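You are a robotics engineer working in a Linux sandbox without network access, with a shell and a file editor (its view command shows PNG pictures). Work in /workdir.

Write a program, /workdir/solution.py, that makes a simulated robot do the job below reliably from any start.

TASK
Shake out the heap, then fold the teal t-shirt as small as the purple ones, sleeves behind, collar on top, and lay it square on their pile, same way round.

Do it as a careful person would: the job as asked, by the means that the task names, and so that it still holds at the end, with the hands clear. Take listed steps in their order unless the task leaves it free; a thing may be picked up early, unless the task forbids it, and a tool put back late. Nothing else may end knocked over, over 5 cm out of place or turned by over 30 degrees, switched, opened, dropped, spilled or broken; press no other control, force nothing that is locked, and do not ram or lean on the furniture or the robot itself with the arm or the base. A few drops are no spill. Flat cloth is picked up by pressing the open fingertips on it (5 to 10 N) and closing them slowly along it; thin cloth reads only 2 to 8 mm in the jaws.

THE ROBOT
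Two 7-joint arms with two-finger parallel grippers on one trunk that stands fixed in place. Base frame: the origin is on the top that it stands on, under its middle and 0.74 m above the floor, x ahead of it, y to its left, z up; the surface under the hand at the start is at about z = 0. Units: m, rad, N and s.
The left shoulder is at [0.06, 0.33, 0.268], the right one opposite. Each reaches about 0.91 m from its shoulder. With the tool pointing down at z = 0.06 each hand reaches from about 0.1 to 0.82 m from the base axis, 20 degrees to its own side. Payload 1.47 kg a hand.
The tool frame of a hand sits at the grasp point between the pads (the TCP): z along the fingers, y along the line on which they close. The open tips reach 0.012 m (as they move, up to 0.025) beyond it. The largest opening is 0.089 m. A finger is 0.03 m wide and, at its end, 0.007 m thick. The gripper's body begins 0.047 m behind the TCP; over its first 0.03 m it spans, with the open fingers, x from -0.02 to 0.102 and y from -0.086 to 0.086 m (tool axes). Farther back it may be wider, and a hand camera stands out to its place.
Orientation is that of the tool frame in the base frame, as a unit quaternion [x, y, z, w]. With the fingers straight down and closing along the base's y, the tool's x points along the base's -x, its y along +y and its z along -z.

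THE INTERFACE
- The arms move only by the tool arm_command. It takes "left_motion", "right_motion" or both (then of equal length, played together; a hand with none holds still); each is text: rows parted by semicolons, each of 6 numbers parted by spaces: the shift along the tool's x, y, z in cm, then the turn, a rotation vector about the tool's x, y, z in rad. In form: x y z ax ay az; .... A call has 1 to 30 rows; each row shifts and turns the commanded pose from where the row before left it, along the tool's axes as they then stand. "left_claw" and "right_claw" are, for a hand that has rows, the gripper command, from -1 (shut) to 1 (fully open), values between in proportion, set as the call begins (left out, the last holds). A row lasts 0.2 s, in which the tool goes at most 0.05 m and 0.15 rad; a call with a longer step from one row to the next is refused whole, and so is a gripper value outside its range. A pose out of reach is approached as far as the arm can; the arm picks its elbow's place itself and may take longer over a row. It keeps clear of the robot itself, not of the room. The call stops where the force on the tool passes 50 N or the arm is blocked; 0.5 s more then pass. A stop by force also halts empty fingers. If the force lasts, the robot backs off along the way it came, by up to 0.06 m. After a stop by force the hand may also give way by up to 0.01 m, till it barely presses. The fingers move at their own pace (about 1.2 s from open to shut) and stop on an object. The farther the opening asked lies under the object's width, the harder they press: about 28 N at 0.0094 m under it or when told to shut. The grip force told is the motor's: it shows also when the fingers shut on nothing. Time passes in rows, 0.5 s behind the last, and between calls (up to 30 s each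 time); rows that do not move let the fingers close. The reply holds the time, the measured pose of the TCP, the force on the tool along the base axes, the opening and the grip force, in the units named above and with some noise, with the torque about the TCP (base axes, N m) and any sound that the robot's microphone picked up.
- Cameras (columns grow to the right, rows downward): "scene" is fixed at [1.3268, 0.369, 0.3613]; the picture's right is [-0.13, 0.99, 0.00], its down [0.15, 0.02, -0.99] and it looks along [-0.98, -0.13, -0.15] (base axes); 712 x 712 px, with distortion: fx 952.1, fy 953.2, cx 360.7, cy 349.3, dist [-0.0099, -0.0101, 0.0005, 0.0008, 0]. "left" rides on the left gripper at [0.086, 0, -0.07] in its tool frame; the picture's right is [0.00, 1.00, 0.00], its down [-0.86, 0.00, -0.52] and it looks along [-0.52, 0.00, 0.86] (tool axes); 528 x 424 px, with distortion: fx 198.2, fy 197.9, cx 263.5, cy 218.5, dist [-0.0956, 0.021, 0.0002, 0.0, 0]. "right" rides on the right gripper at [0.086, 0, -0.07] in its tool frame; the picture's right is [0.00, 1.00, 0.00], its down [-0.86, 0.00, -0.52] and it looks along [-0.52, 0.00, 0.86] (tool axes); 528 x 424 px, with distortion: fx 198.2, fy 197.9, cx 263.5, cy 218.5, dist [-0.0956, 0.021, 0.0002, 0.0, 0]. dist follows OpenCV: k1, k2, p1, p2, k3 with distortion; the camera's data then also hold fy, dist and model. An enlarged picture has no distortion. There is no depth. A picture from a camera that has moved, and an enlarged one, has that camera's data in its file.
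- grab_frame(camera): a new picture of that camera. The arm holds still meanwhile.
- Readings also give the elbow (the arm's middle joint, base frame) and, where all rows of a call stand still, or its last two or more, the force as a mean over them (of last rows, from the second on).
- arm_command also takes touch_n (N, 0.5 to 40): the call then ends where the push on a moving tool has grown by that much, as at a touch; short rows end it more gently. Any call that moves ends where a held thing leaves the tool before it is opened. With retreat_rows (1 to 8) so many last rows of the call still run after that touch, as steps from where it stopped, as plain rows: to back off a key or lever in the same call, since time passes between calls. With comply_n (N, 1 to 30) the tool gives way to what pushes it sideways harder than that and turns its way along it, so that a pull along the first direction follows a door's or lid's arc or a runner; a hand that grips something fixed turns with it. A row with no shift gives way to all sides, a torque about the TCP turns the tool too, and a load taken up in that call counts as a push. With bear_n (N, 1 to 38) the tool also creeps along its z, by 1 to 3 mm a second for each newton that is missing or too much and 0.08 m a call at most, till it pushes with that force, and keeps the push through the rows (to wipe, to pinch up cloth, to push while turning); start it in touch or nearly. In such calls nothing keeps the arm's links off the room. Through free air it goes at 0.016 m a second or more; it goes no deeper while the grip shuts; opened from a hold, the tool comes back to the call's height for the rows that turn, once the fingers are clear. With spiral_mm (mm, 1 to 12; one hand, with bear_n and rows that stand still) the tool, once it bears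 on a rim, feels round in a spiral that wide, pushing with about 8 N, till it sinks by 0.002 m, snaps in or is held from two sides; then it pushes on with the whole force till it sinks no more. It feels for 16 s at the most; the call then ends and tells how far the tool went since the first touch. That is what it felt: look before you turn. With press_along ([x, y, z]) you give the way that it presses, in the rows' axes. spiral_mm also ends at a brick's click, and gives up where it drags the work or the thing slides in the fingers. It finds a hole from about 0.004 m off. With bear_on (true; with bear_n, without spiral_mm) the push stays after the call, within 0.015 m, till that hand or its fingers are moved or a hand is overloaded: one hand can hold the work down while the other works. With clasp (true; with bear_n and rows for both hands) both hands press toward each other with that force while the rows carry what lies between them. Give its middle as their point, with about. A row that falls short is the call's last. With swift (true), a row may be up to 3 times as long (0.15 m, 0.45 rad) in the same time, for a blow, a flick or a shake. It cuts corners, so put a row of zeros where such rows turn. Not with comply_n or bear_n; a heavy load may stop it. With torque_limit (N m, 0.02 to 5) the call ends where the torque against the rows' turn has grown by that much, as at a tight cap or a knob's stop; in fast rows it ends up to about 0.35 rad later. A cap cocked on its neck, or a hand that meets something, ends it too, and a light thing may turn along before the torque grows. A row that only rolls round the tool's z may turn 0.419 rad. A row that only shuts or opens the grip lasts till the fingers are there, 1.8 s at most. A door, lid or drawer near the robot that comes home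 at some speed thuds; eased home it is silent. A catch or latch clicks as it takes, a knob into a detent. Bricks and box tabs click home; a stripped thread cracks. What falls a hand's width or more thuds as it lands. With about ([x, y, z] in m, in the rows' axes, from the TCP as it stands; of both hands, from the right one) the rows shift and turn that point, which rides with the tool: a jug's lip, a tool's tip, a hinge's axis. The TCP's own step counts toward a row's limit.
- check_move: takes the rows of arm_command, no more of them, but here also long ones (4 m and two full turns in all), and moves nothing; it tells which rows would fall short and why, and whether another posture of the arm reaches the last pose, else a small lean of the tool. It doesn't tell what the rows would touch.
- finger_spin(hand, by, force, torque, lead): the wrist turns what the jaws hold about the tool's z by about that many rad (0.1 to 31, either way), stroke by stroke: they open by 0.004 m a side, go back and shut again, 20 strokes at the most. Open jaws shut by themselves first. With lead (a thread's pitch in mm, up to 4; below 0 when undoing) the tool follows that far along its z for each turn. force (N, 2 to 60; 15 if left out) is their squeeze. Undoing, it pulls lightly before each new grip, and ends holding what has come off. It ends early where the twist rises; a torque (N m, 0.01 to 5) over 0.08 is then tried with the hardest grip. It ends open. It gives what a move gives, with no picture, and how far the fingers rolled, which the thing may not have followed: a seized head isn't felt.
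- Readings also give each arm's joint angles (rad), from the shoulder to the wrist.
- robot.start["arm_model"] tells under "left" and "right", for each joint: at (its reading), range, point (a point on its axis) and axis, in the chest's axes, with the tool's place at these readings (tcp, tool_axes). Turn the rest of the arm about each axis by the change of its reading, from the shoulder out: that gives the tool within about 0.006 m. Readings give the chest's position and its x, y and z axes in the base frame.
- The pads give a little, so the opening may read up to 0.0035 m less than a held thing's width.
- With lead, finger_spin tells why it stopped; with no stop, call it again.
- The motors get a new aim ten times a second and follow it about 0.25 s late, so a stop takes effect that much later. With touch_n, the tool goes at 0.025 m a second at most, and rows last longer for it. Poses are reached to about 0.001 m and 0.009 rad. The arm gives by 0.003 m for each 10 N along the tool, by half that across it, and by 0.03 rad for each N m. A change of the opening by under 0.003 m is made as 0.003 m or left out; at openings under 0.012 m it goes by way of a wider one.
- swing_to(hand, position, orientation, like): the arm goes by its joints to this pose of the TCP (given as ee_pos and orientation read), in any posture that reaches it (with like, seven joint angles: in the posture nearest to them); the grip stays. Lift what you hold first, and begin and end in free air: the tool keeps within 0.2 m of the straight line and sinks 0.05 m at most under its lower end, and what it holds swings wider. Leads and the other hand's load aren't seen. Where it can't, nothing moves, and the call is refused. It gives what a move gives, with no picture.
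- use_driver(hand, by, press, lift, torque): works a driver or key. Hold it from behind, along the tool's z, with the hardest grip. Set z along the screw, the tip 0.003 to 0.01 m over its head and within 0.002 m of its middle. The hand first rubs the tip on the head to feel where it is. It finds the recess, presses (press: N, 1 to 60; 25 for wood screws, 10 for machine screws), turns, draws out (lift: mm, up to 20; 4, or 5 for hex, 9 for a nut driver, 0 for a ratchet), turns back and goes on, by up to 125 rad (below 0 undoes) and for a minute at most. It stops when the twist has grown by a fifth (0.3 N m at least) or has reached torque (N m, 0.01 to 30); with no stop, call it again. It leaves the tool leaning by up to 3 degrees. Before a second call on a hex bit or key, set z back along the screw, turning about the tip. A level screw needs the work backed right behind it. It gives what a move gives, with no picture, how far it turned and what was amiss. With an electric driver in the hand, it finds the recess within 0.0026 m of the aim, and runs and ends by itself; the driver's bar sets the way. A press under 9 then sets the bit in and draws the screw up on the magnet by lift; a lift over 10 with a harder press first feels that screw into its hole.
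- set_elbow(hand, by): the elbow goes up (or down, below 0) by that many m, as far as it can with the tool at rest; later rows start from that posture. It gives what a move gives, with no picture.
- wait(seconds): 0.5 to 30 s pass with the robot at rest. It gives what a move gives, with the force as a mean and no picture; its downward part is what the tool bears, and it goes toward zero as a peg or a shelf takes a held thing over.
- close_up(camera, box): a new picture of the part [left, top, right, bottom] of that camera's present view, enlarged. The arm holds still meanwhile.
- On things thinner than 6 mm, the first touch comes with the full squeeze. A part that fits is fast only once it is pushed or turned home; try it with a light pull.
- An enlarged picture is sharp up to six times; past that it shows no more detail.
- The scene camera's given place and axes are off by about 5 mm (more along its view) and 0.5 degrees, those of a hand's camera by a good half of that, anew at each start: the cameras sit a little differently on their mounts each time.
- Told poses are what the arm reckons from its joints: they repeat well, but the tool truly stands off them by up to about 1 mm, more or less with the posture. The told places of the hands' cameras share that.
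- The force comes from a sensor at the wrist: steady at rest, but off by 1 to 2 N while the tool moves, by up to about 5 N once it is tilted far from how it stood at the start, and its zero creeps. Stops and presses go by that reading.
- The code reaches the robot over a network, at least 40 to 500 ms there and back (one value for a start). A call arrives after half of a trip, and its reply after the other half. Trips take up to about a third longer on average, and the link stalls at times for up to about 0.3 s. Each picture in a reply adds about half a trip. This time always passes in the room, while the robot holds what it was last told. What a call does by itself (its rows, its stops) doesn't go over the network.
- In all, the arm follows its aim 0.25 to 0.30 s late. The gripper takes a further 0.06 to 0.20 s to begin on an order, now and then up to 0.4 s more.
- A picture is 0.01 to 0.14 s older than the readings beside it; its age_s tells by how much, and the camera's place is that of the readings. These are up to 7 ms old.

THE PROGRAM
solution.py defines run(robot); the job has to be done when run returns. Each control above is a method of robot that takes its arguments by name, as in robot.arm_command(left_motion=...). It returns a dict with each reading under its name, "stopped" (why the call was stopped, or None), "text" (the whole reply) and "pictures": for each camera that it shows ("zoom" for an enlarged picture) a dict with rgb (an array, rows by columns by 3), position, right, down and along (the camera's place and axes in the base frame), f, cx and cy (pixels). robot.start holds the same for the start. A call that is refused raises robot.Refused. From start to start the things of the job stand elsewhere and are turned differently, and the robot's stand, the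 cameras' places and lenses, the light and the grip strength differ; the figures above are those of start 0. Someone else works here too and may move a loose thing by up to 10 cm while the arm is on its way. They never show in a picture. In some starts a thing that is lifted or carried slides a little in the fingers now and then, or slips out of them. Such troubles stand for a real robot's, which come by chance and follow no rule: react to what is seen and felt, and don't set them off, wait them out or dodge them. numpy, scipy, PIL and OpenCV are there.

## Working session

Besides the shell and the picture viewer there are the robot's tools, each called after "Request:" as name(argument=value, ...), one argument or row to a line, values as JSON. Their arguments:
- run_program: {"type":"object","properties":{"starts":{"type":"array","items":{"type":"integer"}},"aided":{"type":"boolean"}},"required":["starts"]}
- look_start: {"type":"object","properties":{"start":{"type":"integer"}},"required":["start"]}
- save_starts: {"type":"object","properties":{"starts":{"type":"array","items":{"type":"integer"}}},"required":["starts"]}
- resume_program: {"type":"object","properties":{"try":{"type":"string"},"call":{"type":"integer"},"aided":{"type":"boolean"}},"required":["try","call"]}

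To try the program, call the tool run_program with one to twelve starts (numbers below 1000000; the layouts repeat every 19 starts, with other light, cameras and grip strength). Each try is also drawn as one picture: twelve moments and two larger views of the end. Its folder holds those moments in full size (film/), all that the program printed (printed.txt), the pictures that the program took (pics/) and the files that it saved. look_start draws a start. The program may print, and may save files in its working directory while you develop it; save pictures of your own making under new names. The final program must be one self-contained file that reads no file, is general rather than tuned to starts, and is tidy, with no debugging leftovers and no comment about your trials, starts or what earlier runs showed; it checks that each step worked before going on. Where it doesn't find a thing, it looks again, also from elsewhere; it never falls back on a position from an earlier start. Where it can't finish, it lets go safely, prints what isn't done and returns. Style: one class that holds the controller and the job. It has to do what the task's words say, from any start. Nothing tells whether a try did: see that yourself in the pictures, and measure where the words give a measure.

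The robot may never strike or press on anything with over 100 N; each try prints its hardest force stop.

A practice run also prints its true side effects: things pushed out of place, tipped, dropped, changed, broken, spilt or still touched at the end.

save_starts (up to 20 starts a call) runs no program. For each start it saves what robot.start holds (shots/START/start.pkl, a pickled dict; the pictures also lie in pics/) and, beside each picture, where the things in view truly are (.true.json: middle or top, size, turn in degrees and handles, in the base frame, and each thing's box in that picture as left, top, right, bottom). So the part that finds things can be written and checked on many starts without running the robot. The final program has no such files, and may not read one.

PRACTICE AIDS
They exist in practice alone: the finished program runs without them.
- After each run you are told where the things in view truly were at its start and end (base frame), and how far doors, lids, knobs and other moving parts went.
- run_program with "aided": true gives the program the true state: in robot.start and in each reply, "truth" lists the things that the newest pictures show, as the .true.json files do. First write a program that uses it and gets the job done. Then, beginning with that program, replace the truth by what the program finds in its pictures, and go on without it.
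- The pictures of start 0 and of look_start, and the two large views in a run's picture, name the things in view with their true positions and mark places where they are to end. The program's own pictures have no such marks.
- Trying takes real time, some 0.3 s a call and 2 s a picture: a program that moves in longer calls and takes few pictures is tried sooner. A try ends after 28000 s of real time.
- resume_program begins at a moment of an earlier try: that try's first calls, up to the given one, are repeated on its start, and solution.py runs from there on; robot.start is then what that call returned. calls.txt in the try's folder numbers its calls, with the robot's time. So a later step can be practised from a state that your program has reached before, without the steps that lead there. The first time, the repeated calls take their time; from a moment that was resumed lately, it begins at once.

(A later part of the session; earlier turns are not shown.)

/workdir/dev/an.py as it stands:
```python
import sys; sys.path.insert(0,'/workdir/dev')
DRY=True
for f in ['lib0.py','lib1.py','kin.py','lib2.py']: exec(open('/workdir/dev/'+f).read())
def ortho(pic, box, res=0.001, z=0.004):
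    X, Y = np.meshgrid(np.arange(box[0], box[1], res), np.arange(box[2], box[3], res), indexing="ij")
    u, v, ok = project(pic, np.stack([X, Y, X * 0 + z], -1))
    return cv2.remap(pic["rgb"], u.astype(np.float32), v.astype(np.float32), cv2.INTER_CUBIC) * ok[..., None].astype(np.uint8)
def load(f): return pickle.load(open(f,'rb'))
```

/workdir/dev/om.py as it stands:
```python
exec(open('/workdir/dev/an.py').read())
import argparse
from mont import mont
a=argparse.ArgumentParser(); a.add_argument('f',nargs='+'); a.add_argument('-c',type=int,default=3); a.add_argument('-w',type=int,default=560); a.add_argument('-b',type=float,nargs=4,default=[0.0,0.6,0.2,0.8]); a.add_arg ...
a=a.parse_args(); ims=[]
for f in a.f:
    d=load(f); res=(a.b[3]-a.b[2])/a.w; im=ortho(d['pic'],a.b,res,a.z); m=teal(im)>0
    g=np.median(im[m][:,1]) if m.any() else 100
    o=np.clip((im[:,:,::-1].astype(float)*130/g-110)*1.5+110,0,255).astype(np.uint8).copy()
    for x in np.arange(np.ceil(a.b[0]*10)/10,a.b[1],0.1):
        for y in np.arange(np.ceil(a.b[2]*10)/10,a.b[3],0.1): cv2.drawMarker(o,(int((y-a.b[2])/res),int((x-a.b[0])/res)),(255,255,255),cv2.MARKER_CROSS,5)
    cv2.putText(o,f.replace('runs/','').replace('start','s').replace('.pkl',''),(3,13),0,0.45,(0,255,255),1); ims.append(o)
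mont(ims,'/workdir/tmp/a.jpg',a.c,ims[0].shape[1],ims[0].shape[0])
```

Request:
run_program(
  starts=[14,15,16,18,12,1,2,4,5,6,8,9],
  aided=true,
)

```text
start 14: the program ran to its end; ended at 622 s after 334 calls; force stops 0; side effects: none; picture: runs/022_start14/film.png
truly, at the start (base frame, m): teal painting t-shirt middle [0.329, 0.399, 0.032], its own corners (two of the hem, then the upper outer ends) [[0.314, 0.361, 0.001], [0.312, 0.413, 0.001], [0.32, 0.515, 0.003], [0.391, 0.36, 0.001]], the middle of its top edge [0.326, 0.434, 0.05], 19% lying open; folded purple t-shirt middle [0.33, 0.035, 0.04], turned 110.0 degrees; folded purple t-shirt middle [0.322, 0.026, 0.019], turned 108.0 degrees; t-shirt board middle [0.327, 0.029, 0.005], turned 109.0 degrees
truly, at the end (base frame, m): teal painting t-shirt middle [0.294, 0.488, 0.004], its own corners (two of the hem, then the upper outer ends) [[0.019, 0.547, 0.003], [0.307, 0.672, 0.002], [0.551, 0.568, 0.008], [0.174, 0.267, 0.002]], the middle of its top edge [0.42, 0.342, 0.002], 92% lying open; folded purple t-shirt middle [0.33, 0.035, 0.04], turned 110.0 degrees; folded purple t-shirt middle [0.322, 0.026, 0.019], turned 108.0 degrees

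start 15: the program ran to its end; ended at 634 s after 332 calls; force stops 0; side effects: none; picture: runs/022_start15/film.png
truly, at the start (base frame, m): teal painting t-shirt middle [0.321, 0.421, 0.032], its own corners (two of the hem, then the upper outer ends) [[0.336, 0.459, 0.001], [0.338, 0.407, 0.001], [0.33, 0.305, 0.003], [0.259, 0.46, 0.001]], the middle of its top edge [0.324, 0.386, 0.05], 20% lying open; folded purple t-shirt middle [0.382, 0.004, 0.04], turned 83.0 degrees; folded purple t-shirt middle [0.373, 0.007, 0.019], turned 81.0 degrees; t-shirt board middle [0.377, 0.0, 0.005], turned 82.0 degrees
truly, at the end (base frame, m): teal painting t-shirt middle [0.247, 0.538, 0.004], its own corners (two of the hem, then the upper outer ends) [[0.299, 0.675, 0.002], [0.005, 0.55, 0.002], [0.137, 0.305, 0.007], [0.489, 0.631, 0.009]], the middle of its top edge [0.37, 0.399, 0.002], 83% lying open; folded purple t-shirt middle [0.382, 0.004, 0.04], turned 83.0 degrees; folded purple t-shirt middle [0.373, 0.007, 0.019], turned 81.0 degrees; t-shirt board middle [0.377, 0.0, 0.005], turned 82.0 degrees

start 16: the program ran to its end; ended at 628 s after 293 calls; force stops 0; side effects: none; picture: runs/022_start16/film.png
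truly, at the start (base frame, m): teal painting t-shirt middle [0.329, 0.399, 0.032], its own corners (two of the hem, then the upper outer ends) [[0.314, 0.361, 0.001], [0.312, 0.413, 0.001], [0.32, 0.515, 0.003], [0.391, 0.36, 0.001]], the middle of its top edge [0.326, 0.434, 0.05], 19% lying open; folded purple t-shirt middle [0.304, -0.042, 0.04], turned 80.0 degrees; folded purple t-shirt middle [0.294, -0.04, 0.019], turned 77.0 degrees; t-shirt board middle [0.298, -0.046, 0.005], turned 79.0 degrees
truly, at the end (base frame, m): teal painting t-shirt middle [0.376, 0.51, 0.018], its own corners (two of the hem, then the upper outer ends) [[0.386, 0.512, 0.002], [0.343, 0.393, 0.001], [0.276, 0.533, 0.004], [0.389, 0.68, 0.003]], the middle of its top edge [0.295, 0.601, 0.004], 35% lying open; folded purple t-shirt middle [0.304, -0.042, 0.04], turned 80.0 degrees; folded purple t-shirt middle [0.294, -0.04, 0.019], turned 77.0 degrees; t-shirt board middle [0.298, -0.046, 0.005], turned 79.0 degrees

start 18: the program ran to its end; ended at 641 s after 319 calls; force stops 0; side effects: none; picture: runs/022_start18/film.png
truly, at the start (base frame, m): teal painting t-shirt middle [0.326, 0.416, 0.032], its own corners (two of the hem, then the upper outer ends) [[0.259, 0.417, 0.002], [0.313, 0.42, 0.001], [0.369, 0.322, 0.001], [0.268, 0.497, 0.001]], the middle of its top edge [0.421, 0.394, 0.002], 21% lying open; folded purple t-shirt middle [0.345, -0.018, 0.04], turned 118.0 degrees; folded purple t-shirt middle [0.339, -0.023, 0.019], turned 115.0 degrees; t-shirt board middle [0.343, -0.025, 0.005], turned 117.0 degrees
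truly, at the end (base frame, m): teal painting t-shirt middle [0.263, 0.606, 0.004], its own corners (two of the hem, then the upper outer ends) [[-0.005, 0.589, 0.008], [0.236, 0.751, 0.002], [0.485, 0.761, 0.004], [0.219, 0.348, 0.001]], the middle of its top edge [0.424, 0.506, 0.002], 88% lying open; folded purple t-shirt middle [0.345, -0.018, 0.04], turned 118.0 degrees; folded purple t-shirt middle [0.339, -0.023, 0.019], turned 115.0 degrees; t-shirt board middle [0.343, -0.025, 0.005], turned 117.0 degrees

start 12: the program ran to its end; ended at 613 s after 301 calls; force stops 0; side effects: none; picture: runs/022_start12/film.png
truly, at the start (base frame, m): teal painting t-shirt middle [0.326, 0.416, 0.032], its own corners (two of the hem, then the upper outer ends) [[0.259, 0.417, 0.002], [0.313, 0.42, 0.001], [0.369, 0.322, 0.001], [0.268, 0.497, 0.001]], the middle of its top edge [0.421, 0.394, 0.002], 21% lying open; folded purple t-shirt middle [0.365, 0.034, 0.04], turned 81.0 degrees; folded purple t-shirt middle [0.355, 0.038, 0.019], turned 79.0 degrees; t-shirt board middle [0.359, 0.031, 0.005], turned 80.0 degrees
truly, at the end (base frame, m): teal painting t-shirt middle [0.292, 0.55, 0.005], its own corners (two of the hem, then the upper outer ends) [[0.553, 0.491, 0.005], [0.41, 0.785, 0.007], [0.096, 0.73, 0.013], [0.31, 0.295, 0.012]], the middle of its top edge [0.266, 0.538, 0.006], 78% lying open; folded purple t-shirt middle [0.365, 0.034, 0.04], turned 81.0 degrees; folded purple t-shirt middle [0.355, 0.038, 0.019], turned 79.0 degrees; t-shirt board middle [0.359, 0.031, 0.005], turned 80.0 degrees

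start 1: the program ran to its end; ended at 611 s after 332 calls; force stops 0; side effects: none; picture: runs/022_start1/film.png
truly, at the start (base frame, m): teal painting t-shirt middle [0.329, 0.399, 0.032], its own corners (two of the hem, then the upper outer ends) [[0.314, 0.361, 0.001], [0.312, 0.413, 0.001], [0.32, 0.515, 0.003], [0.391, 0.36, 0.001]], the middle of its top edge [0.326, 0.434, 0.05], 19% lying open; folded purple t-shirt middle [0.316, -0.002, 0.04], turned 99.0 degrees; folded purple t-shirt middle [0.304, -0.013, 0.019], turned 97.0 degrees; t-shirt board middle [0.311, -0.007, 0.005], turned 98.0 degrees
truly, at the end (base frame, m): teal painting t-shirt middle [0.287, 0.427, 0.004], its own corners (two of the hem, then the upper outer ends) [[0.036, 0.535, 0.009], [0.304, 0.684, 0.002], [0.56, 0.445, 0.008], [0.115, 0.277, 0.009]], the middle of its top edge [0.373, 0.328, 0.002], 87% lying open; folded purple t-shirt middle [0.316, -0.002, 0.04], turned 99.0 degrees; folded purple t-shirt middle [0.304, -0.013, 0.019], turned 97.0 degrees

start 2: the program ran to its end; ended at 610 s after 290 calls; force stops 0; side effects: none; picture: runs/022_start2/film.png
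truly, at the start (base frame, m): teal painting t-shirt middle [0.324, 0.404, 0.032], its own corners (two of the hem, then the upper outer ends) [[0.391, 0.403, 0.002], [0.337, 0.4, 0.001], [0.282, 0.498, 0.001], [0.382, 0.323, 0.001]], the middle of its top edge [0.229, 0.426, 0.002], 20% lying open; folded purple t-shirt middle [0.353, 0.086, 0.04], turned 100.0 degrees; folded purple t-shirt middle [0.342, 0.074, 0.019], turned 97.0 degrees; t-shirt board middle [0.349, 0.081, 0.005], turned 99.0 degrees
truly, at the end (base frame, m): teal painting t-shirt middle [0.263, 0.546, 0.008], its own corners (two of the hem, then the upper outer ends) [[0.43, 0.501, 0.002], [0.309, 0.285, 0.009], [0.432, 0.582, 0.006], [0.188, 0.747, 0.002]], the middle of its top edge [0.198, 0.7, 0.008], 57% lying open; folded purple t-shirt middle [0.353, 0.086, 0.04], turned 100.0 degrees; folded purple t-shirt middle [0.342, 0.074, 0.019], turned 97.0 degrees; t-shirt board middle [0.349, 0.081, 0.005], turned 99.0 degrees; yellow duster middle [0.132, 0.924, 0.02], its own corners [[0.075, 0.893, 0.001], [0.036, 0.97, 0.001], [0.129, 0.898, 0.047], [0.19, 0.85, 0.001]], 21% lying open

start 4: the program ran to its end; ended at 627 s after 302 calls; force stops 0; side effects: none; picture: runs/022_start4/film.png
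truly, at the start (base frame, m): teal painting t-shirt middle [0.329, 0.399, 0.032], its own corners (two of the hem, then the upper outer ends) [[0.314, 0.361, 0.001], [0.312, 0.413, 0.001], [0.32, 0.515, 0.003], [0.391, 0.36, 0.001]], the middle of its top edge [0.326, 0.434, 0.05], 19% lying open; folded purple t-shirt middle [0.342, 0.052, 0.04], turned 110.0 degrees; folded purple t-shirt middle [0.334, 0.043, 0.019], turned 108.0 degrees; t-shirt board middle [0.339, 0.046, 0.005], turned 109.0 degrees
truly, at the end (base frame, m): teal painting t-shirt middle [0.276, 0.565, 0.006], its own corners (two of the hem, then the upper outer ends) [[0.301, 0.293, 0.005], [0.48, 0.494, 0.002], [0.295, 0.792, 0.002], [0.365, 0.6, 0.006]], the middle of its top edge [0.127, 0.707, 0.009], 69% lying open; yellow duster middle [0.132, 0.924, 0.02], its own corners [[0.075, 0.893, 0.001], [0.036, 0.97, 0.001], [0.128, 0.898, 0.047], [0.19, 0.85, 0.001]], 21% lying open; folded purple t-shirt middle [0.342, 0.052, 0.04], turned 110.0 degrees; folded purple t-shirt middle [0.334, 0.043, 0.019], turned 108.0 degrees; t-shirt board middle [0.339, 0.046, 0.005], turned 109.0 degrees

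start 5: the program ran to its end; ended at 695 s after 319 calls; force stops 1, the hardest at 50 N; side effects: none; picture: runs/022_start5/film.png
truly, at the start (base frame, m): teal painting t-shirt middle [0.321, 0.421, 0.032], its own corners (two of the hem, then the upper outer ends) [[0.336, 0.459, 0.001], [0.338, 0.407, 0.001], [0.33, 0.305, 0.003], [0.259, 0.46, 0.001]], the middle of its top edge [0.324, 0.386, 0.05], 20% lying open; folded purple t-shirt middle [0.314, 0.029, 0.04], turned 68.0 degrees; folded purple t-shirt middle [0.305, 0.025, 0.019], turned 65.0 degrees; t-shirt board middle [0.308, 0.026, 0.005], turned 67.0 degrees
truly, at the end (base frame, m): teal painting t-shirt middle [0.399, 0.319, 0.014], its own corners (two of the hem, then the upper outer ends) [[0.316, 0.409, 0.01], [0.412, 0.454, 0.02], [0.386, 0.334, 0.005], [0.431, 0.306, 0.019]], the middle of its top edge [0.341, 0.393, 0.013], 28% lying open; folded purple t-shirt middle [0.314, 0.029, 0.04], turned 68.0 degrees; folded purple t-shirt middle [0.305, 0.025, 0.019], turned 65.0 degrees; t-shirt board middle [0.308, 0.026, 0.005], turned 67.0 degrees

start 6: the program ran to its end; ended at 618 s after 319 calls; force stops 0; side effects: none; picture: runs/022_start6/film.png
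truly, at the start (base frame, m): teal painting t-shirt middle [0.329, 0.399, 0.032], its own corners (two of the hem, then the upper outer ends) [[0.314, 0.361, 0.001], [0.312, 0.413, 0.001], [0.32, 0.515, 0.003], [0.391, 0.36, 0.001]], the middle of its top edge [0.326, 0.434, 0.05], 19% lying open; folded purple t-shirt middle [0.363, 0.068, 0.04], turned 73.0 degrees; folded purple t-shirt middle [0.354, 0.067, 0.019], turned 71.0 degrees; t-shirt board middle [0.357, 0.065, 0.005], turned 72.0 degrees
truly, at the end (base frame, m): teal painting t-shirt middle [0.291, 0.554, 0.006], its own corners (two of the hem, then the upper outer ends) [[0.276, 0.3, 0.002], [0.383, 0.532, 0.002], [0.075, 0.724, 0.008], [0.519, 0.533, 0.006]], the middle of its top edge [0.328, 0.709, 0.002], 67% lying open; folded purple t-shirt middle [0.363, 0.068, 0.04], turned 73.0 degrees; folded purple t-shirt middle [0.354, 0.067, 0.019], turned 71.0 degrees; t-shirt board middle [0.357, 0.065, 0.005], turned 72.0 degrees; domed axle cover middle [0.225, 0.305, -0.31], turned 90.0 degrees

start 8: the program ran to its end; ended at 617 s after 309 calls; force stops 0; side effects: none; picture: runs/022_start8/film.png
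truly, at the start (base frame, m): teal painting t-shirt middle [0.329, 0.399, 0.032], its own corners (two of the hem, then the upper outer ends) [[0.314, 0.361, 0.001], [0.312, 0.413, 0.001], [0.32, 0.515, 0.003], [0.391, 0.36, 0.001]], the middle of its top edge [0.326, 0.434, 0.05], 19% lying open; folded purple t-shirt middle [0.34, 0.01, 0.04], turned 96.0 degrees; folded purple t-shirt middle [0.329, 0.001, 0.019], turned 94.0 degrees; t-shirt board middle [0.336, 0.005, 0.005], turned 95.0 degrees
truly, at the end (base frame, m): teal painting t-shirt middle [0.369, 0.349, 0.014], its own corners (two of the hem, then the upper outer ends) [[0.302, 0.423, 0.005], [0.363, 0.454, 0.01], [0.334, 0.353, 0.008], [0.4, 0.376, 0.011]], the middle of its top edge [0.314, 0.449, 0.01], 27% lying open; folded purple t-shirt middle [0.34, 0.01, 0.04], turned 96.0 degrees; folded purple t-shirt middle [0.329, 0.001, 0.019], turned 94.0 degrees; t-shirt board middle [0.336, 0.005, 0.005], turned 95.0 degrees

start 9: the program ran to its end; ended at 605 s after 294 calls; force stops 0; side effects: none; picture: runs/022_start9/film.png
truly, at the start (base frame, m): teal painting t-shirt middle [0.321, 0.421, 0.032], its own corners (two of the hem, then the upper outer ends) [[0.336, 0.459, 0.001], [0.338, 0.407, 0.001], [0.33, 0.305, 0.003], [0.259, 0.46, 0.001]], the middle of its top edge [0.324, 0.386, 0.05], 20% lying open; folded purple t-shirt middle [0.351, 0.041, 0.04], turned 104.0 degrees; folded purple t-shirt middle [0.341, 0.028, 0.019], turned 101.0 degrees; t-shirt board middle [0.347, 0.035, 0.005], turned 102.0 degrees
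truly, at the end (base frame, m): teal painting t-shirt middle [0.299, 0.456, 0.004], its own corners (two of the hem, then the upper outer ends) [[0.353, 0.712, 0.004], [0.073, 0.61, 0.024], [0.336, 0.371, 0.011], [0.547, 0.412, 0.004]], the middle of its top edge [0.331, 0.26, 0.002], 82% lying open; folded purple t-shirt middle [0.351, 0.041, 0.04], turned 104.0 degrees; folded purple t-shirt middle [0.341, 0.028, 0.019], turned 101.0 degrees
```

```bash
cd /workdir; w/lg.sh 022 | sed 's/!the shirt does not lie flat RECOVER/!FLAT/g; s/FOLD_FIRST_SIDE/F1/g; s/SPREAD/SP/g; s/#[0-9]*//g; s/| v/|/g'
```

```text
=== 022_start1: t=611.2/3925 elbow -0.11 |01 |02 DRAG |03 SP !the fingers did not catch the cloth RECOVER |04 DRAG |05 SP |06 c(-13 0.91) SP |07 c(-156 0.94) SP F1 sm |08 o(-63 0.98) o(-53 1.00) p1183 SP sm |09 o(-58 0.98) o(-46 1.00) n-0.096 n-0.064 FOLD_SECOND_SIDE n-0.096 n-0.064 |10 |11 o(-54 0.95) FOLD_IN_HALF LAY_ON_PILE REF REF !it found no way there; nothing moved RECOVER |12 DRAG !stopped in row 11 (left hand): the held thing left the tool; the comma RECOVER |13 DRAG |14 SP |15 c(-98 0.94) SP F1 sm |16 o(-60 0.98) o(-75 0.80) |17 o(-40 0.98) o(-51 0.80) |18 o(-24 0.98) !FLAT |19 c(-23 0.95) DRAG |20 SP |21 c(63 0.93) DRAG |22 SP |23 c(-154 0.96) SP F1 sm |24 o(-86 0.83) !FLAT |25
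=== 022_start2: t=609.7/3957 elbow -0.11 |01 |02 DRAG |03 SP |04 c(-13 0.93) SP |05 c(-160 0.96) SP F1 sm |06 o(-87 0.78) !FLAT |07 c(-62 0.94) DRAG |08 SP |09 c(-6 0.86) SP F1 sm |10 o(-110 0.63) !FLAT |11 c(-170 0.90) DRAG |12 SP |13 c(68 0.93) DRAG |14 SP |15 c(-156 0.95) SP F1 sm |16 o(-60 0.95) o(-61 0.87) p983 SP sm |17 o(-64 0.93) o(-47 1.00) n-0.085 n-0.067 FOLD_SECOND_SIDE n-0.085 n-0.067 |18 |19 o(-57 0.71) FOLD_IN_HALF LAY_ON_PILE REF REF !it found no way there; nothing moved RECOVER |20 DRAG |21 SP |22
=== 022_start4: t=626.0/3932 elbow -0.11 |01 |02 DRAG |03 SP |04 c(-18 0.89) SP |05 c(-151 0.95) SP F1 sm |06 o(-60 0.98) o(-71 0.80) |07 o(-55 0.98) o(-56 1.00) p807 !the first side is not folded straight RECOVER |08 c(-52 0.95) DRAG |09 SP |10 c(-148 0.95) SP F1 sm |11 o(-60 0.98) o(-67 0.87) |12 o(-72 0.58) !FLAT |13 c(-37 0.95) DRAG |14 SP |15 c(-153 0.94) SP F1 sm |16 o(-58 0.98) o(-61 0.93) p913 SP sm |17 o(-57 0.95) o(-47 1.00) n-0.106 n-0.066 FOLD_SECOND_SIDE n-0.106 n-0.066 |18 |19 o(-54 0.60) !the sides are not folded in RECOVER |20 c(-46 0.81) DRAG |21 SP !stopped in row 14 (left hand): the held thing left the tool; the comma RECOVER |22 c(62 0.93) DRAG |23 SP |24
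=== 022_start5: t=694.6/4296 elbow -0.12 |01 |02 DRAG |03 DRAG |04 SP |05 c(-23 0.92) SP !stopped in row 10 (right hand): the force on the tool passed its limit RECOVER |06 SP |07 c(-157 0.94) SP F1 sm |08 o(-58 0.98) o(-49 1.00) p1057 SP sm |09 o(-55 0.95) o(-47 1.00) |10 o(-57 0.95) o(-50 0.93) n-0.095 n-0.067 FOLD_SECOND_SIDE n-0.095 n-0.067 |11 |12 o(-58 0.97) FOLD_IN_HALF LAY_ON_PILE REF REF !it found no way there; nothing moved RECOVER |13 DRAG |14 DRAG |15 SP |16 c(66 0.89) DRAG |17 SP |18 c(-147 0.95) SP F1 sm |19 o(-61 0.98) o(-50 1.00) p1082 SP sm |20 o(-59 1.00) o(-48 1.00) n-0.087 n-0.065 FOLD_SECOND_SIDE n-0.087 n-0.065 |21 |22 o(-55 0.90) FOLD_IN_HALF LAY_ON_PILE REF REF !it found no way there; nothing moved RECOVER |23
=== 022_start6: t=618.0/3992 elbow -0.11 |01 |02 DRAG |03 SP |04 c(-152 0.95) SP F1 sm |05 o(-60 0.95) o(-64 0.93) |06 o(-46 0.98) o(-44 0.93) p827 !the first side is not folded straight RECOVER |07 c(-43 0.93) DRAG |08 SP |09 c(-1 0.96) SP F1 sm |10 o(-59 0.98) o(-46 1.00) p0 SP sm |11 o(-77 0.98) !FLAT |12 c(-74 0.95) DRAG |13 SP |14 c(67 0.93) DRAG |15 SP |16 c(-153 0.96) SP F1 sm |17 o(-64 0.95) o(-52 1.00) p1021 SP sm |18 o(-52 0.98) o(-43 1.00) n-0.110 n-0.071 FOLD_SECOND_SIDE n-0.110 n-0.071 |19 |20 o(-53 0.93) FOLD_IN_HALF !stopped in row 1 (left hand): the arm was blocked (arm near the other  RECOVER |21 DRAG |22 DRAG |23 SP |24
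=== 022_start8: t=617.0/3997 elbow -0.10 |01 |02 DRAG |03 SP |04 c(-145 0.95) SP F1 sm |05 o(-63 0.98) o(-52 1.00) p930 SP sm |06 o(-58 0.95) o(-44 1.00) n-0.092 n-0.063 FOLD_SECOND_SIDE n-0.092 n-0.063 |07 |08 o(-53 0.99) FOLD_IN_HALF LAY_ON_PILE REF REF !it found no way there; nothing moved RECOVER |09 DRAG |10 DRAG |11 SP |12 c(-23 0.93) SP F1 sm |13 o(-67 0.58) !FLAT |14 c(-70 0.84) DRAG |15 SP |16 c(69 0.91) DRAG |17 SP |18 c(-154 0.96) SP F1 sm |19 o(-64 0.95) o(-56 1.00) p942 SP sm |20 o(-56 0.98) o(-48 1.00) n-0.091 n-0.067 FOLD_SECOND_SIDE n-0.091 n-0.067 |21 |22 o(-56 0.97) FOLD_IN_HALF LAY_ON_PILE REF REF !it found no way there; nothing moved RECOVER |23
=== 022_start9: t=604.3/3888 elbow -0.09 |01 |02 DRAG |03 DRAG |04 SP |05 c(-108 0.93) SP F1 sm |06 o(-62 1.00) o(-55 1.00) p0 SP sm |07 o(-77 0.98) !FLAT |08 c(-70 0.92) DRAG |09 SP |10 c(145 0.93) DRAG |11 SP |12 c(64 0.94) DRAG |13 SP |14 c(-147 0.97) SP F1 sm |15 o(-64 0.95) o(-59 1.00) p0 SP sm |16 o(-86 0.98) !FLAT |17 c(-81 0.94) DRAG |18 SP |19 c(-148 0.92) SP F1 sm |20 o(-66 0.98) o(-56 1.00) p0 SP sm |21 o(-76 0.98) !FLAT |22
=== 022_start12: t=612.4/3925 elbow -0.13 |01 |02 DRAG |03 SP |04 c(-159 0.93) SP F1 sm |05 o(-86 0.81) !FLAT |06 c(-63 0.94) DRAG |07 SP |08 c(-151 0.96) SP F1 sm |09 o(-64 0.98) o(-62 0.93) p1097 SP sm |10 o(-58 0.98) o(-55 1.00) |11 o(-53 0.98) o(-49 1.00) n-0.103 n-0.084 FOLD_SECOND_SIDE n-0.103 n-0.084 |12 |13 o(-52 0.74) FOLD_IN_HALF LAY_ON_PILE REF REF !it found no way there; nothing moved RECOVER |14 DRAG |15 DRAG |16 SP |17 DRAG |18 SP |19 c(70 0.91) DRAG |20 SP |21
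=== 022_start14: t=622.2/4056 elbow -0.08 |01 |02 DRAG !the fingers did not catch the cloth RECOVER |03 DRAG |04 SP |05 c(-16 0.86) SP |06 c(-135 0.90) SP F1 sm |07 o(-56 0.98) o(-55 1.00) p1125 SP sm |08 o(-51 0.95) o(-46 1.00) |09 o(-44 0.98) o(-37 1.00) n-0.122 n-0.074 !the first side is not folded straight RECOVER |10 c(-38 0.85) DRAG !the fingers did not catch the cloth RECOVER |11 c(-39 0.84) DRAG |12 SP |13 c(-153 0.94) SP F1 sm |14 o(-63 0.95) o(-54 1.00) p1088 SP !stopped in row 10 (left hand): the held thing left the tool; the comma RECOVER |15 DRAG |16 SP |17 c(57 0.87) DRAG |18 SP |19 c(-155 0.94) SP F1 sm |20 o(-62 0.98) o(-64 1.00) |21 o(-53 0.98) o(-55 0.93) p0 !the first side is not folded straight RECOVER |22
=== 022_start15: t=633.7/4013 elbow -0.06 |01 |02 DRAG |03 DRAG |04 SP |05 c(-28 0.89) SP !stopped in row 10 (left hand): the held thing left the tool; the comma RECOVER |06 DRAG |07 DRAG |08 SP |09 c(-153 0.95) SP F1 sm |10 o(-60 0.95) o(-62 0.93) |11 o(-47 0.98) o(-51 0.93) |12 o(-37 0.98) !FLAT |13 c(-32 0.95) DRAG |14 SP |15 c(58 0.94) DRAG |16 SP |17 c(-153 0.96) SP F1 sm |18 o(-63 0.95) o(-71 0.80) |19 o(-50 0.98) o(-54 0.93) |20 o(-37 0.98) !FLAT |21 c(-33 0.95) DRAG !stopped in row 13 (left hand): the held thing left the tool; the comma RECOVER |22 c(-11 0.83) DRAG |23 SP |24 c(-157 0.94) SP F1 sm |25 o(-61 0.98) o(-67 0.87) |26 o(-49 0.98) o(-51 1.00) p802 !the first side is not folded straight RECOVER |27
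=== 022_start16: t=627.7/4104 elbow -0.11 |01 |02 |03 DRAG |04 SP |05 c(-9 0.90) SP F1 sm |06 o(-36 0.76) !FLAT |07 c(108 0.81) DRAG |08 SP |09 c(147 0.94) DRAG |10 SP |11 c(-14 0.88) SP |12 c(-137 0.88) SP F1 sm |13 o(-57 0.98) o(-51 1.00) p1164 SP sm |14 o(-56 0.95) o(-43 1.00) n-0.110 n-0.067 FOLD_SECOND_SIDE n-0.110 n-0.067 |15 |16 o(-54 0.93) FOLD_IN_HALF LAY_ON_PILE REF REF !it found no way there; nothing moved RECOVER |17 DRAG |18 DRAG |19 SP !stopped in row 1 (left hand): the held thing left the tool; the comman RECOVER |20 DRAG |21
=== 022_start18: t=640.8/4084 elbow -0.13 |01 |02 DRAG |03 SP |04 c(-162 0.93) SP F1 sm |05 o(-85 0.76) !FLAT |06 c(-64 0.91) DRAG |07 SP |08 c(-4 0.89) SP F1 sm |09 o(-58 0.90) o(-55 1.00) p982 SP sm |10 o(-57 0.95) o(-43 1.00) n-0.107 n-0.069 FOLD_SECOND_SIDE n-0.107 n-0.069 |11 |12 o(-55 0.97) FOLD_IN_HALF LAY_ON_PILE REF REF !it found no way there; nothing moved RECOVER |13 DRAG !the fingers did not catch the cloth RECOVER |14 DRAG |15 DRAG |16 SP |17 c(65 0.89) DRAG |18 SP |19 c(-153 0.95) SP F1 sm |20 o(-63 0.93) o(-65 0.87) |21 o(-49 0.98) o(-53 0.93) |22 o(-36 0.98) !FLAT |23
```

```bash
cd /workdir; r=runs/022_start; python3 dev/om.py ${r}1/v_1{5,6,7}.pkl ${r}4/v_0{5,6,7}.pkl ${r}4/v_1{0,1,2}.pkl ${r}6/v_0{4,5,6}.pkl ${r}14/v_{19,20,21}.pkl ${r}15/v_{09,10,11}.pkl ${r}15/v_1{7,8,9}.pkl ${r}15/v_2{4,5,6}.pkl ${r}18/v_{19,20,21}.pkl ${r}18/v_0{3,4,5}.pkl ${r}12/v_0{3,4,5}.pkl ${r}1/v_2{2,3,4}.pkl -c 6 -w 320 -b 0.0 0.62 0.15 0.87
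```

```text
(no output)
```

View /workdir/tmp/a.jpg

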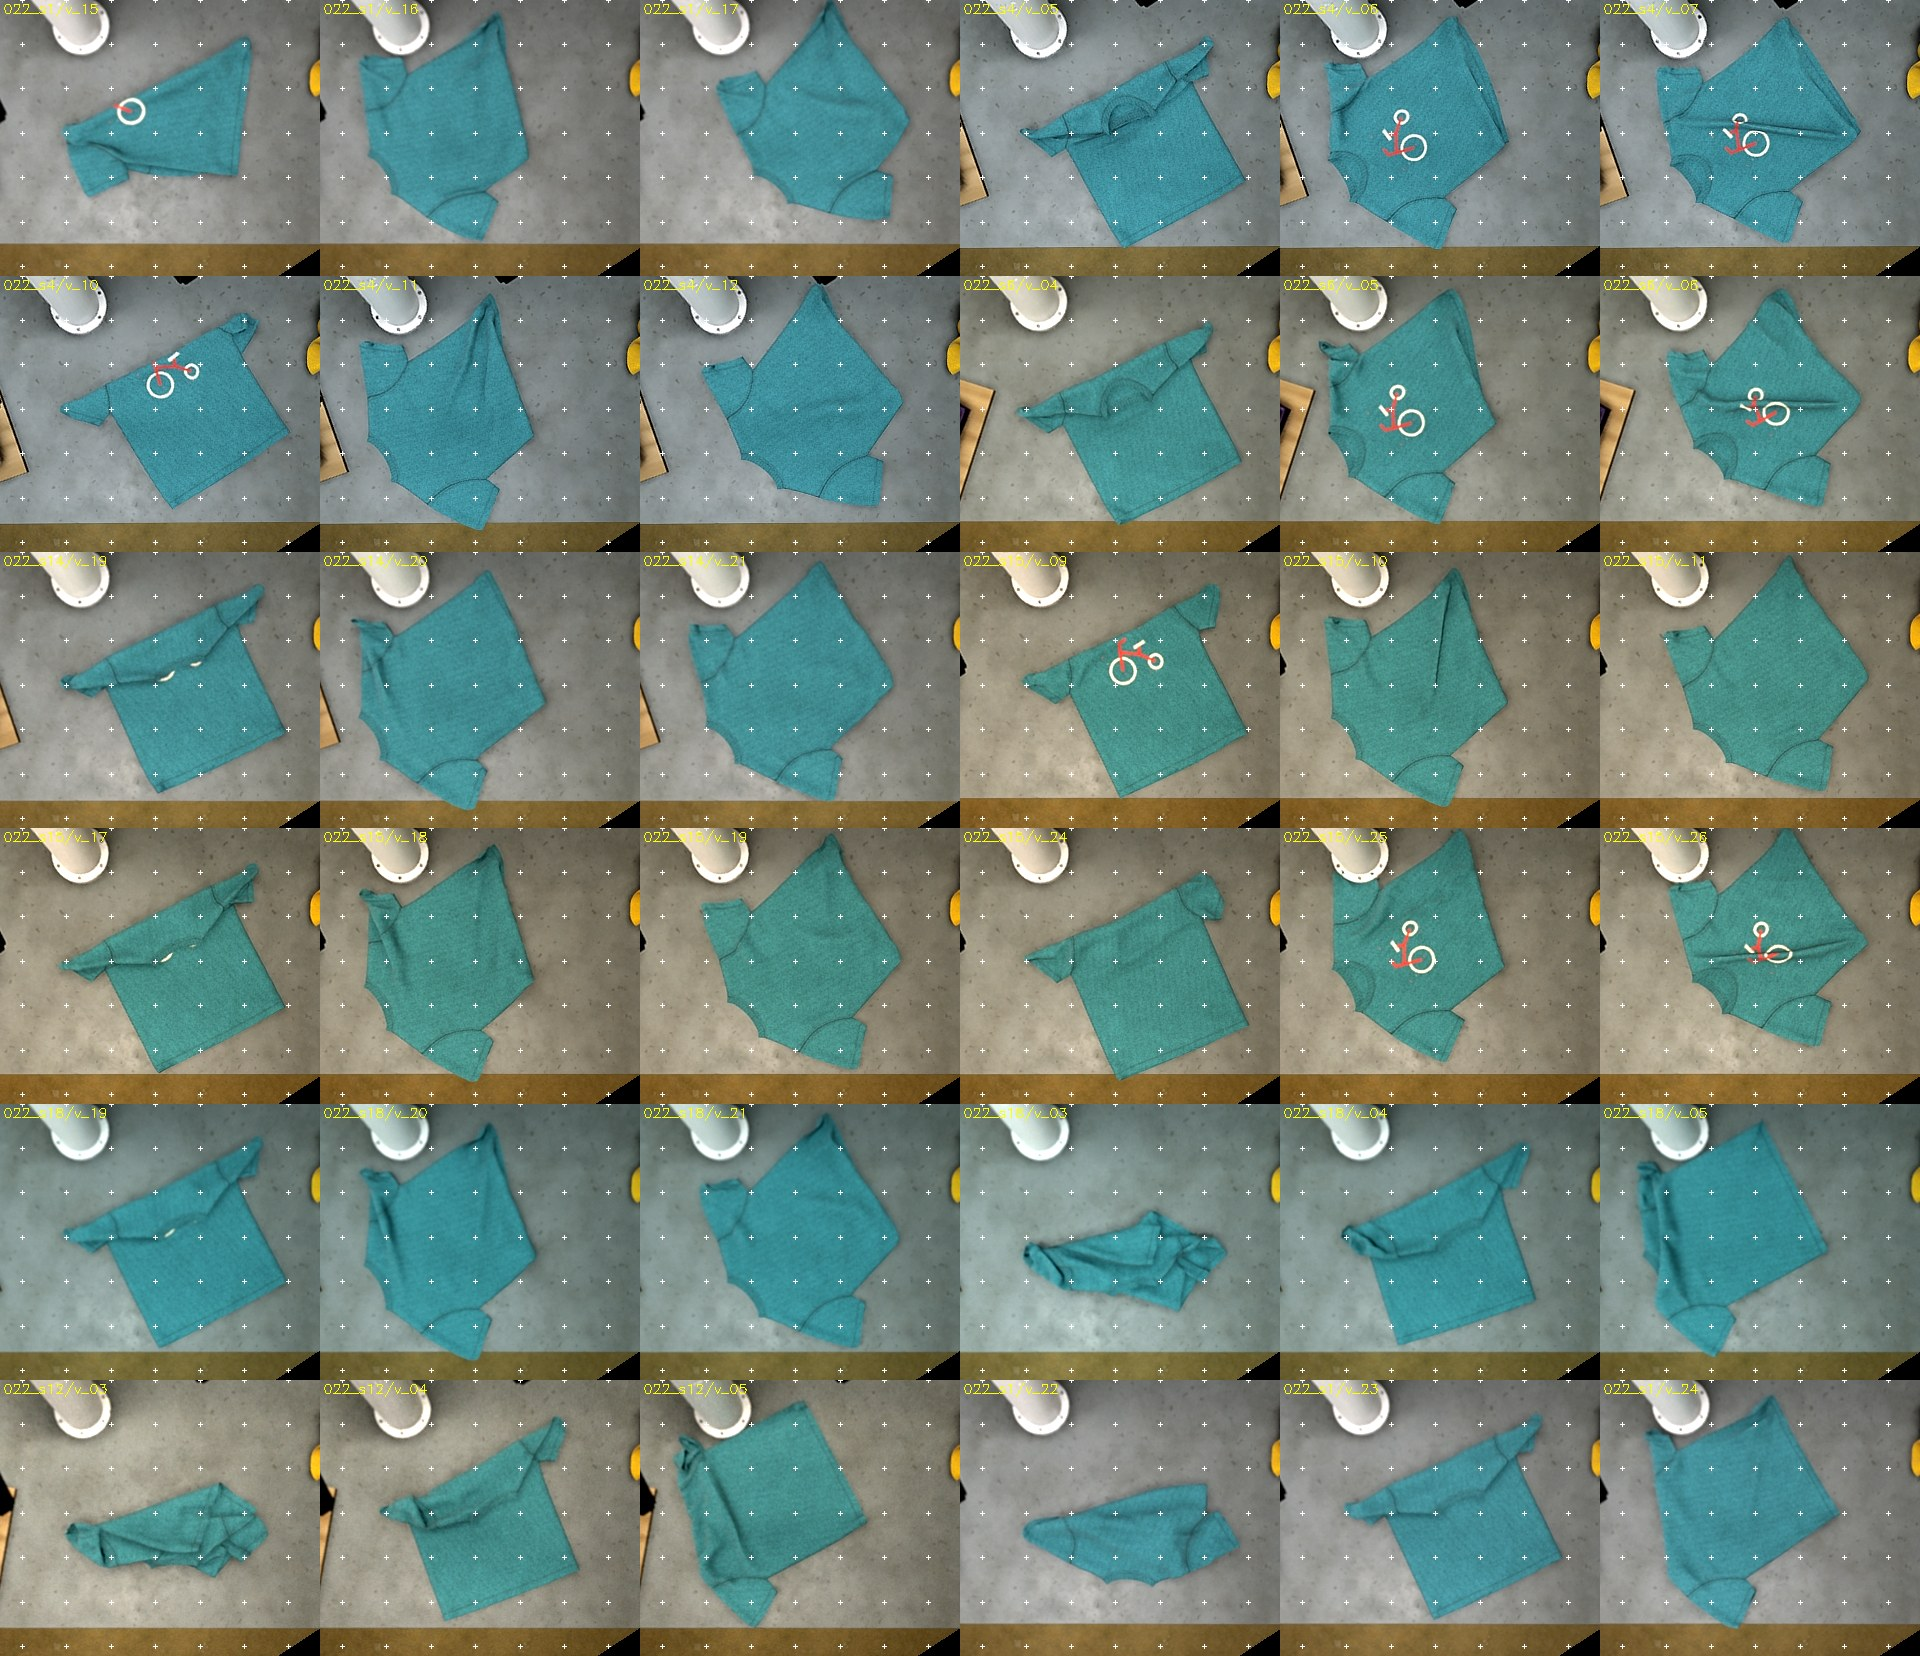

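```bash
cd /workdir; r=runs/022_start; python3 dev/om.py ${r}1/v_{09,11,12}.pkl ${r}2/v_{17,19,20}.pkl ${r}4/v_{17,18,19}.pkl ${r}5/v_{10,12,13}.pkl ${r}5/v_{20,22,23}.pkl ${r}6/v_{18,20,21}.pkl ${r}8/v_{06,08,09}.pkl ${r}8/v_{20,22,23}.pkl ${r}12/v_{11,13,14}.pkl ${r}16/v_{14,16,17}.pkl ${r}18/v_{10,12,13}.pkl ${r}6/v_11.pkl ${r}9/v_{07,16}.pkl -c 6 -w 320 -b 0.03 0.6 0.15 0.82
```

```text
(no output)
```

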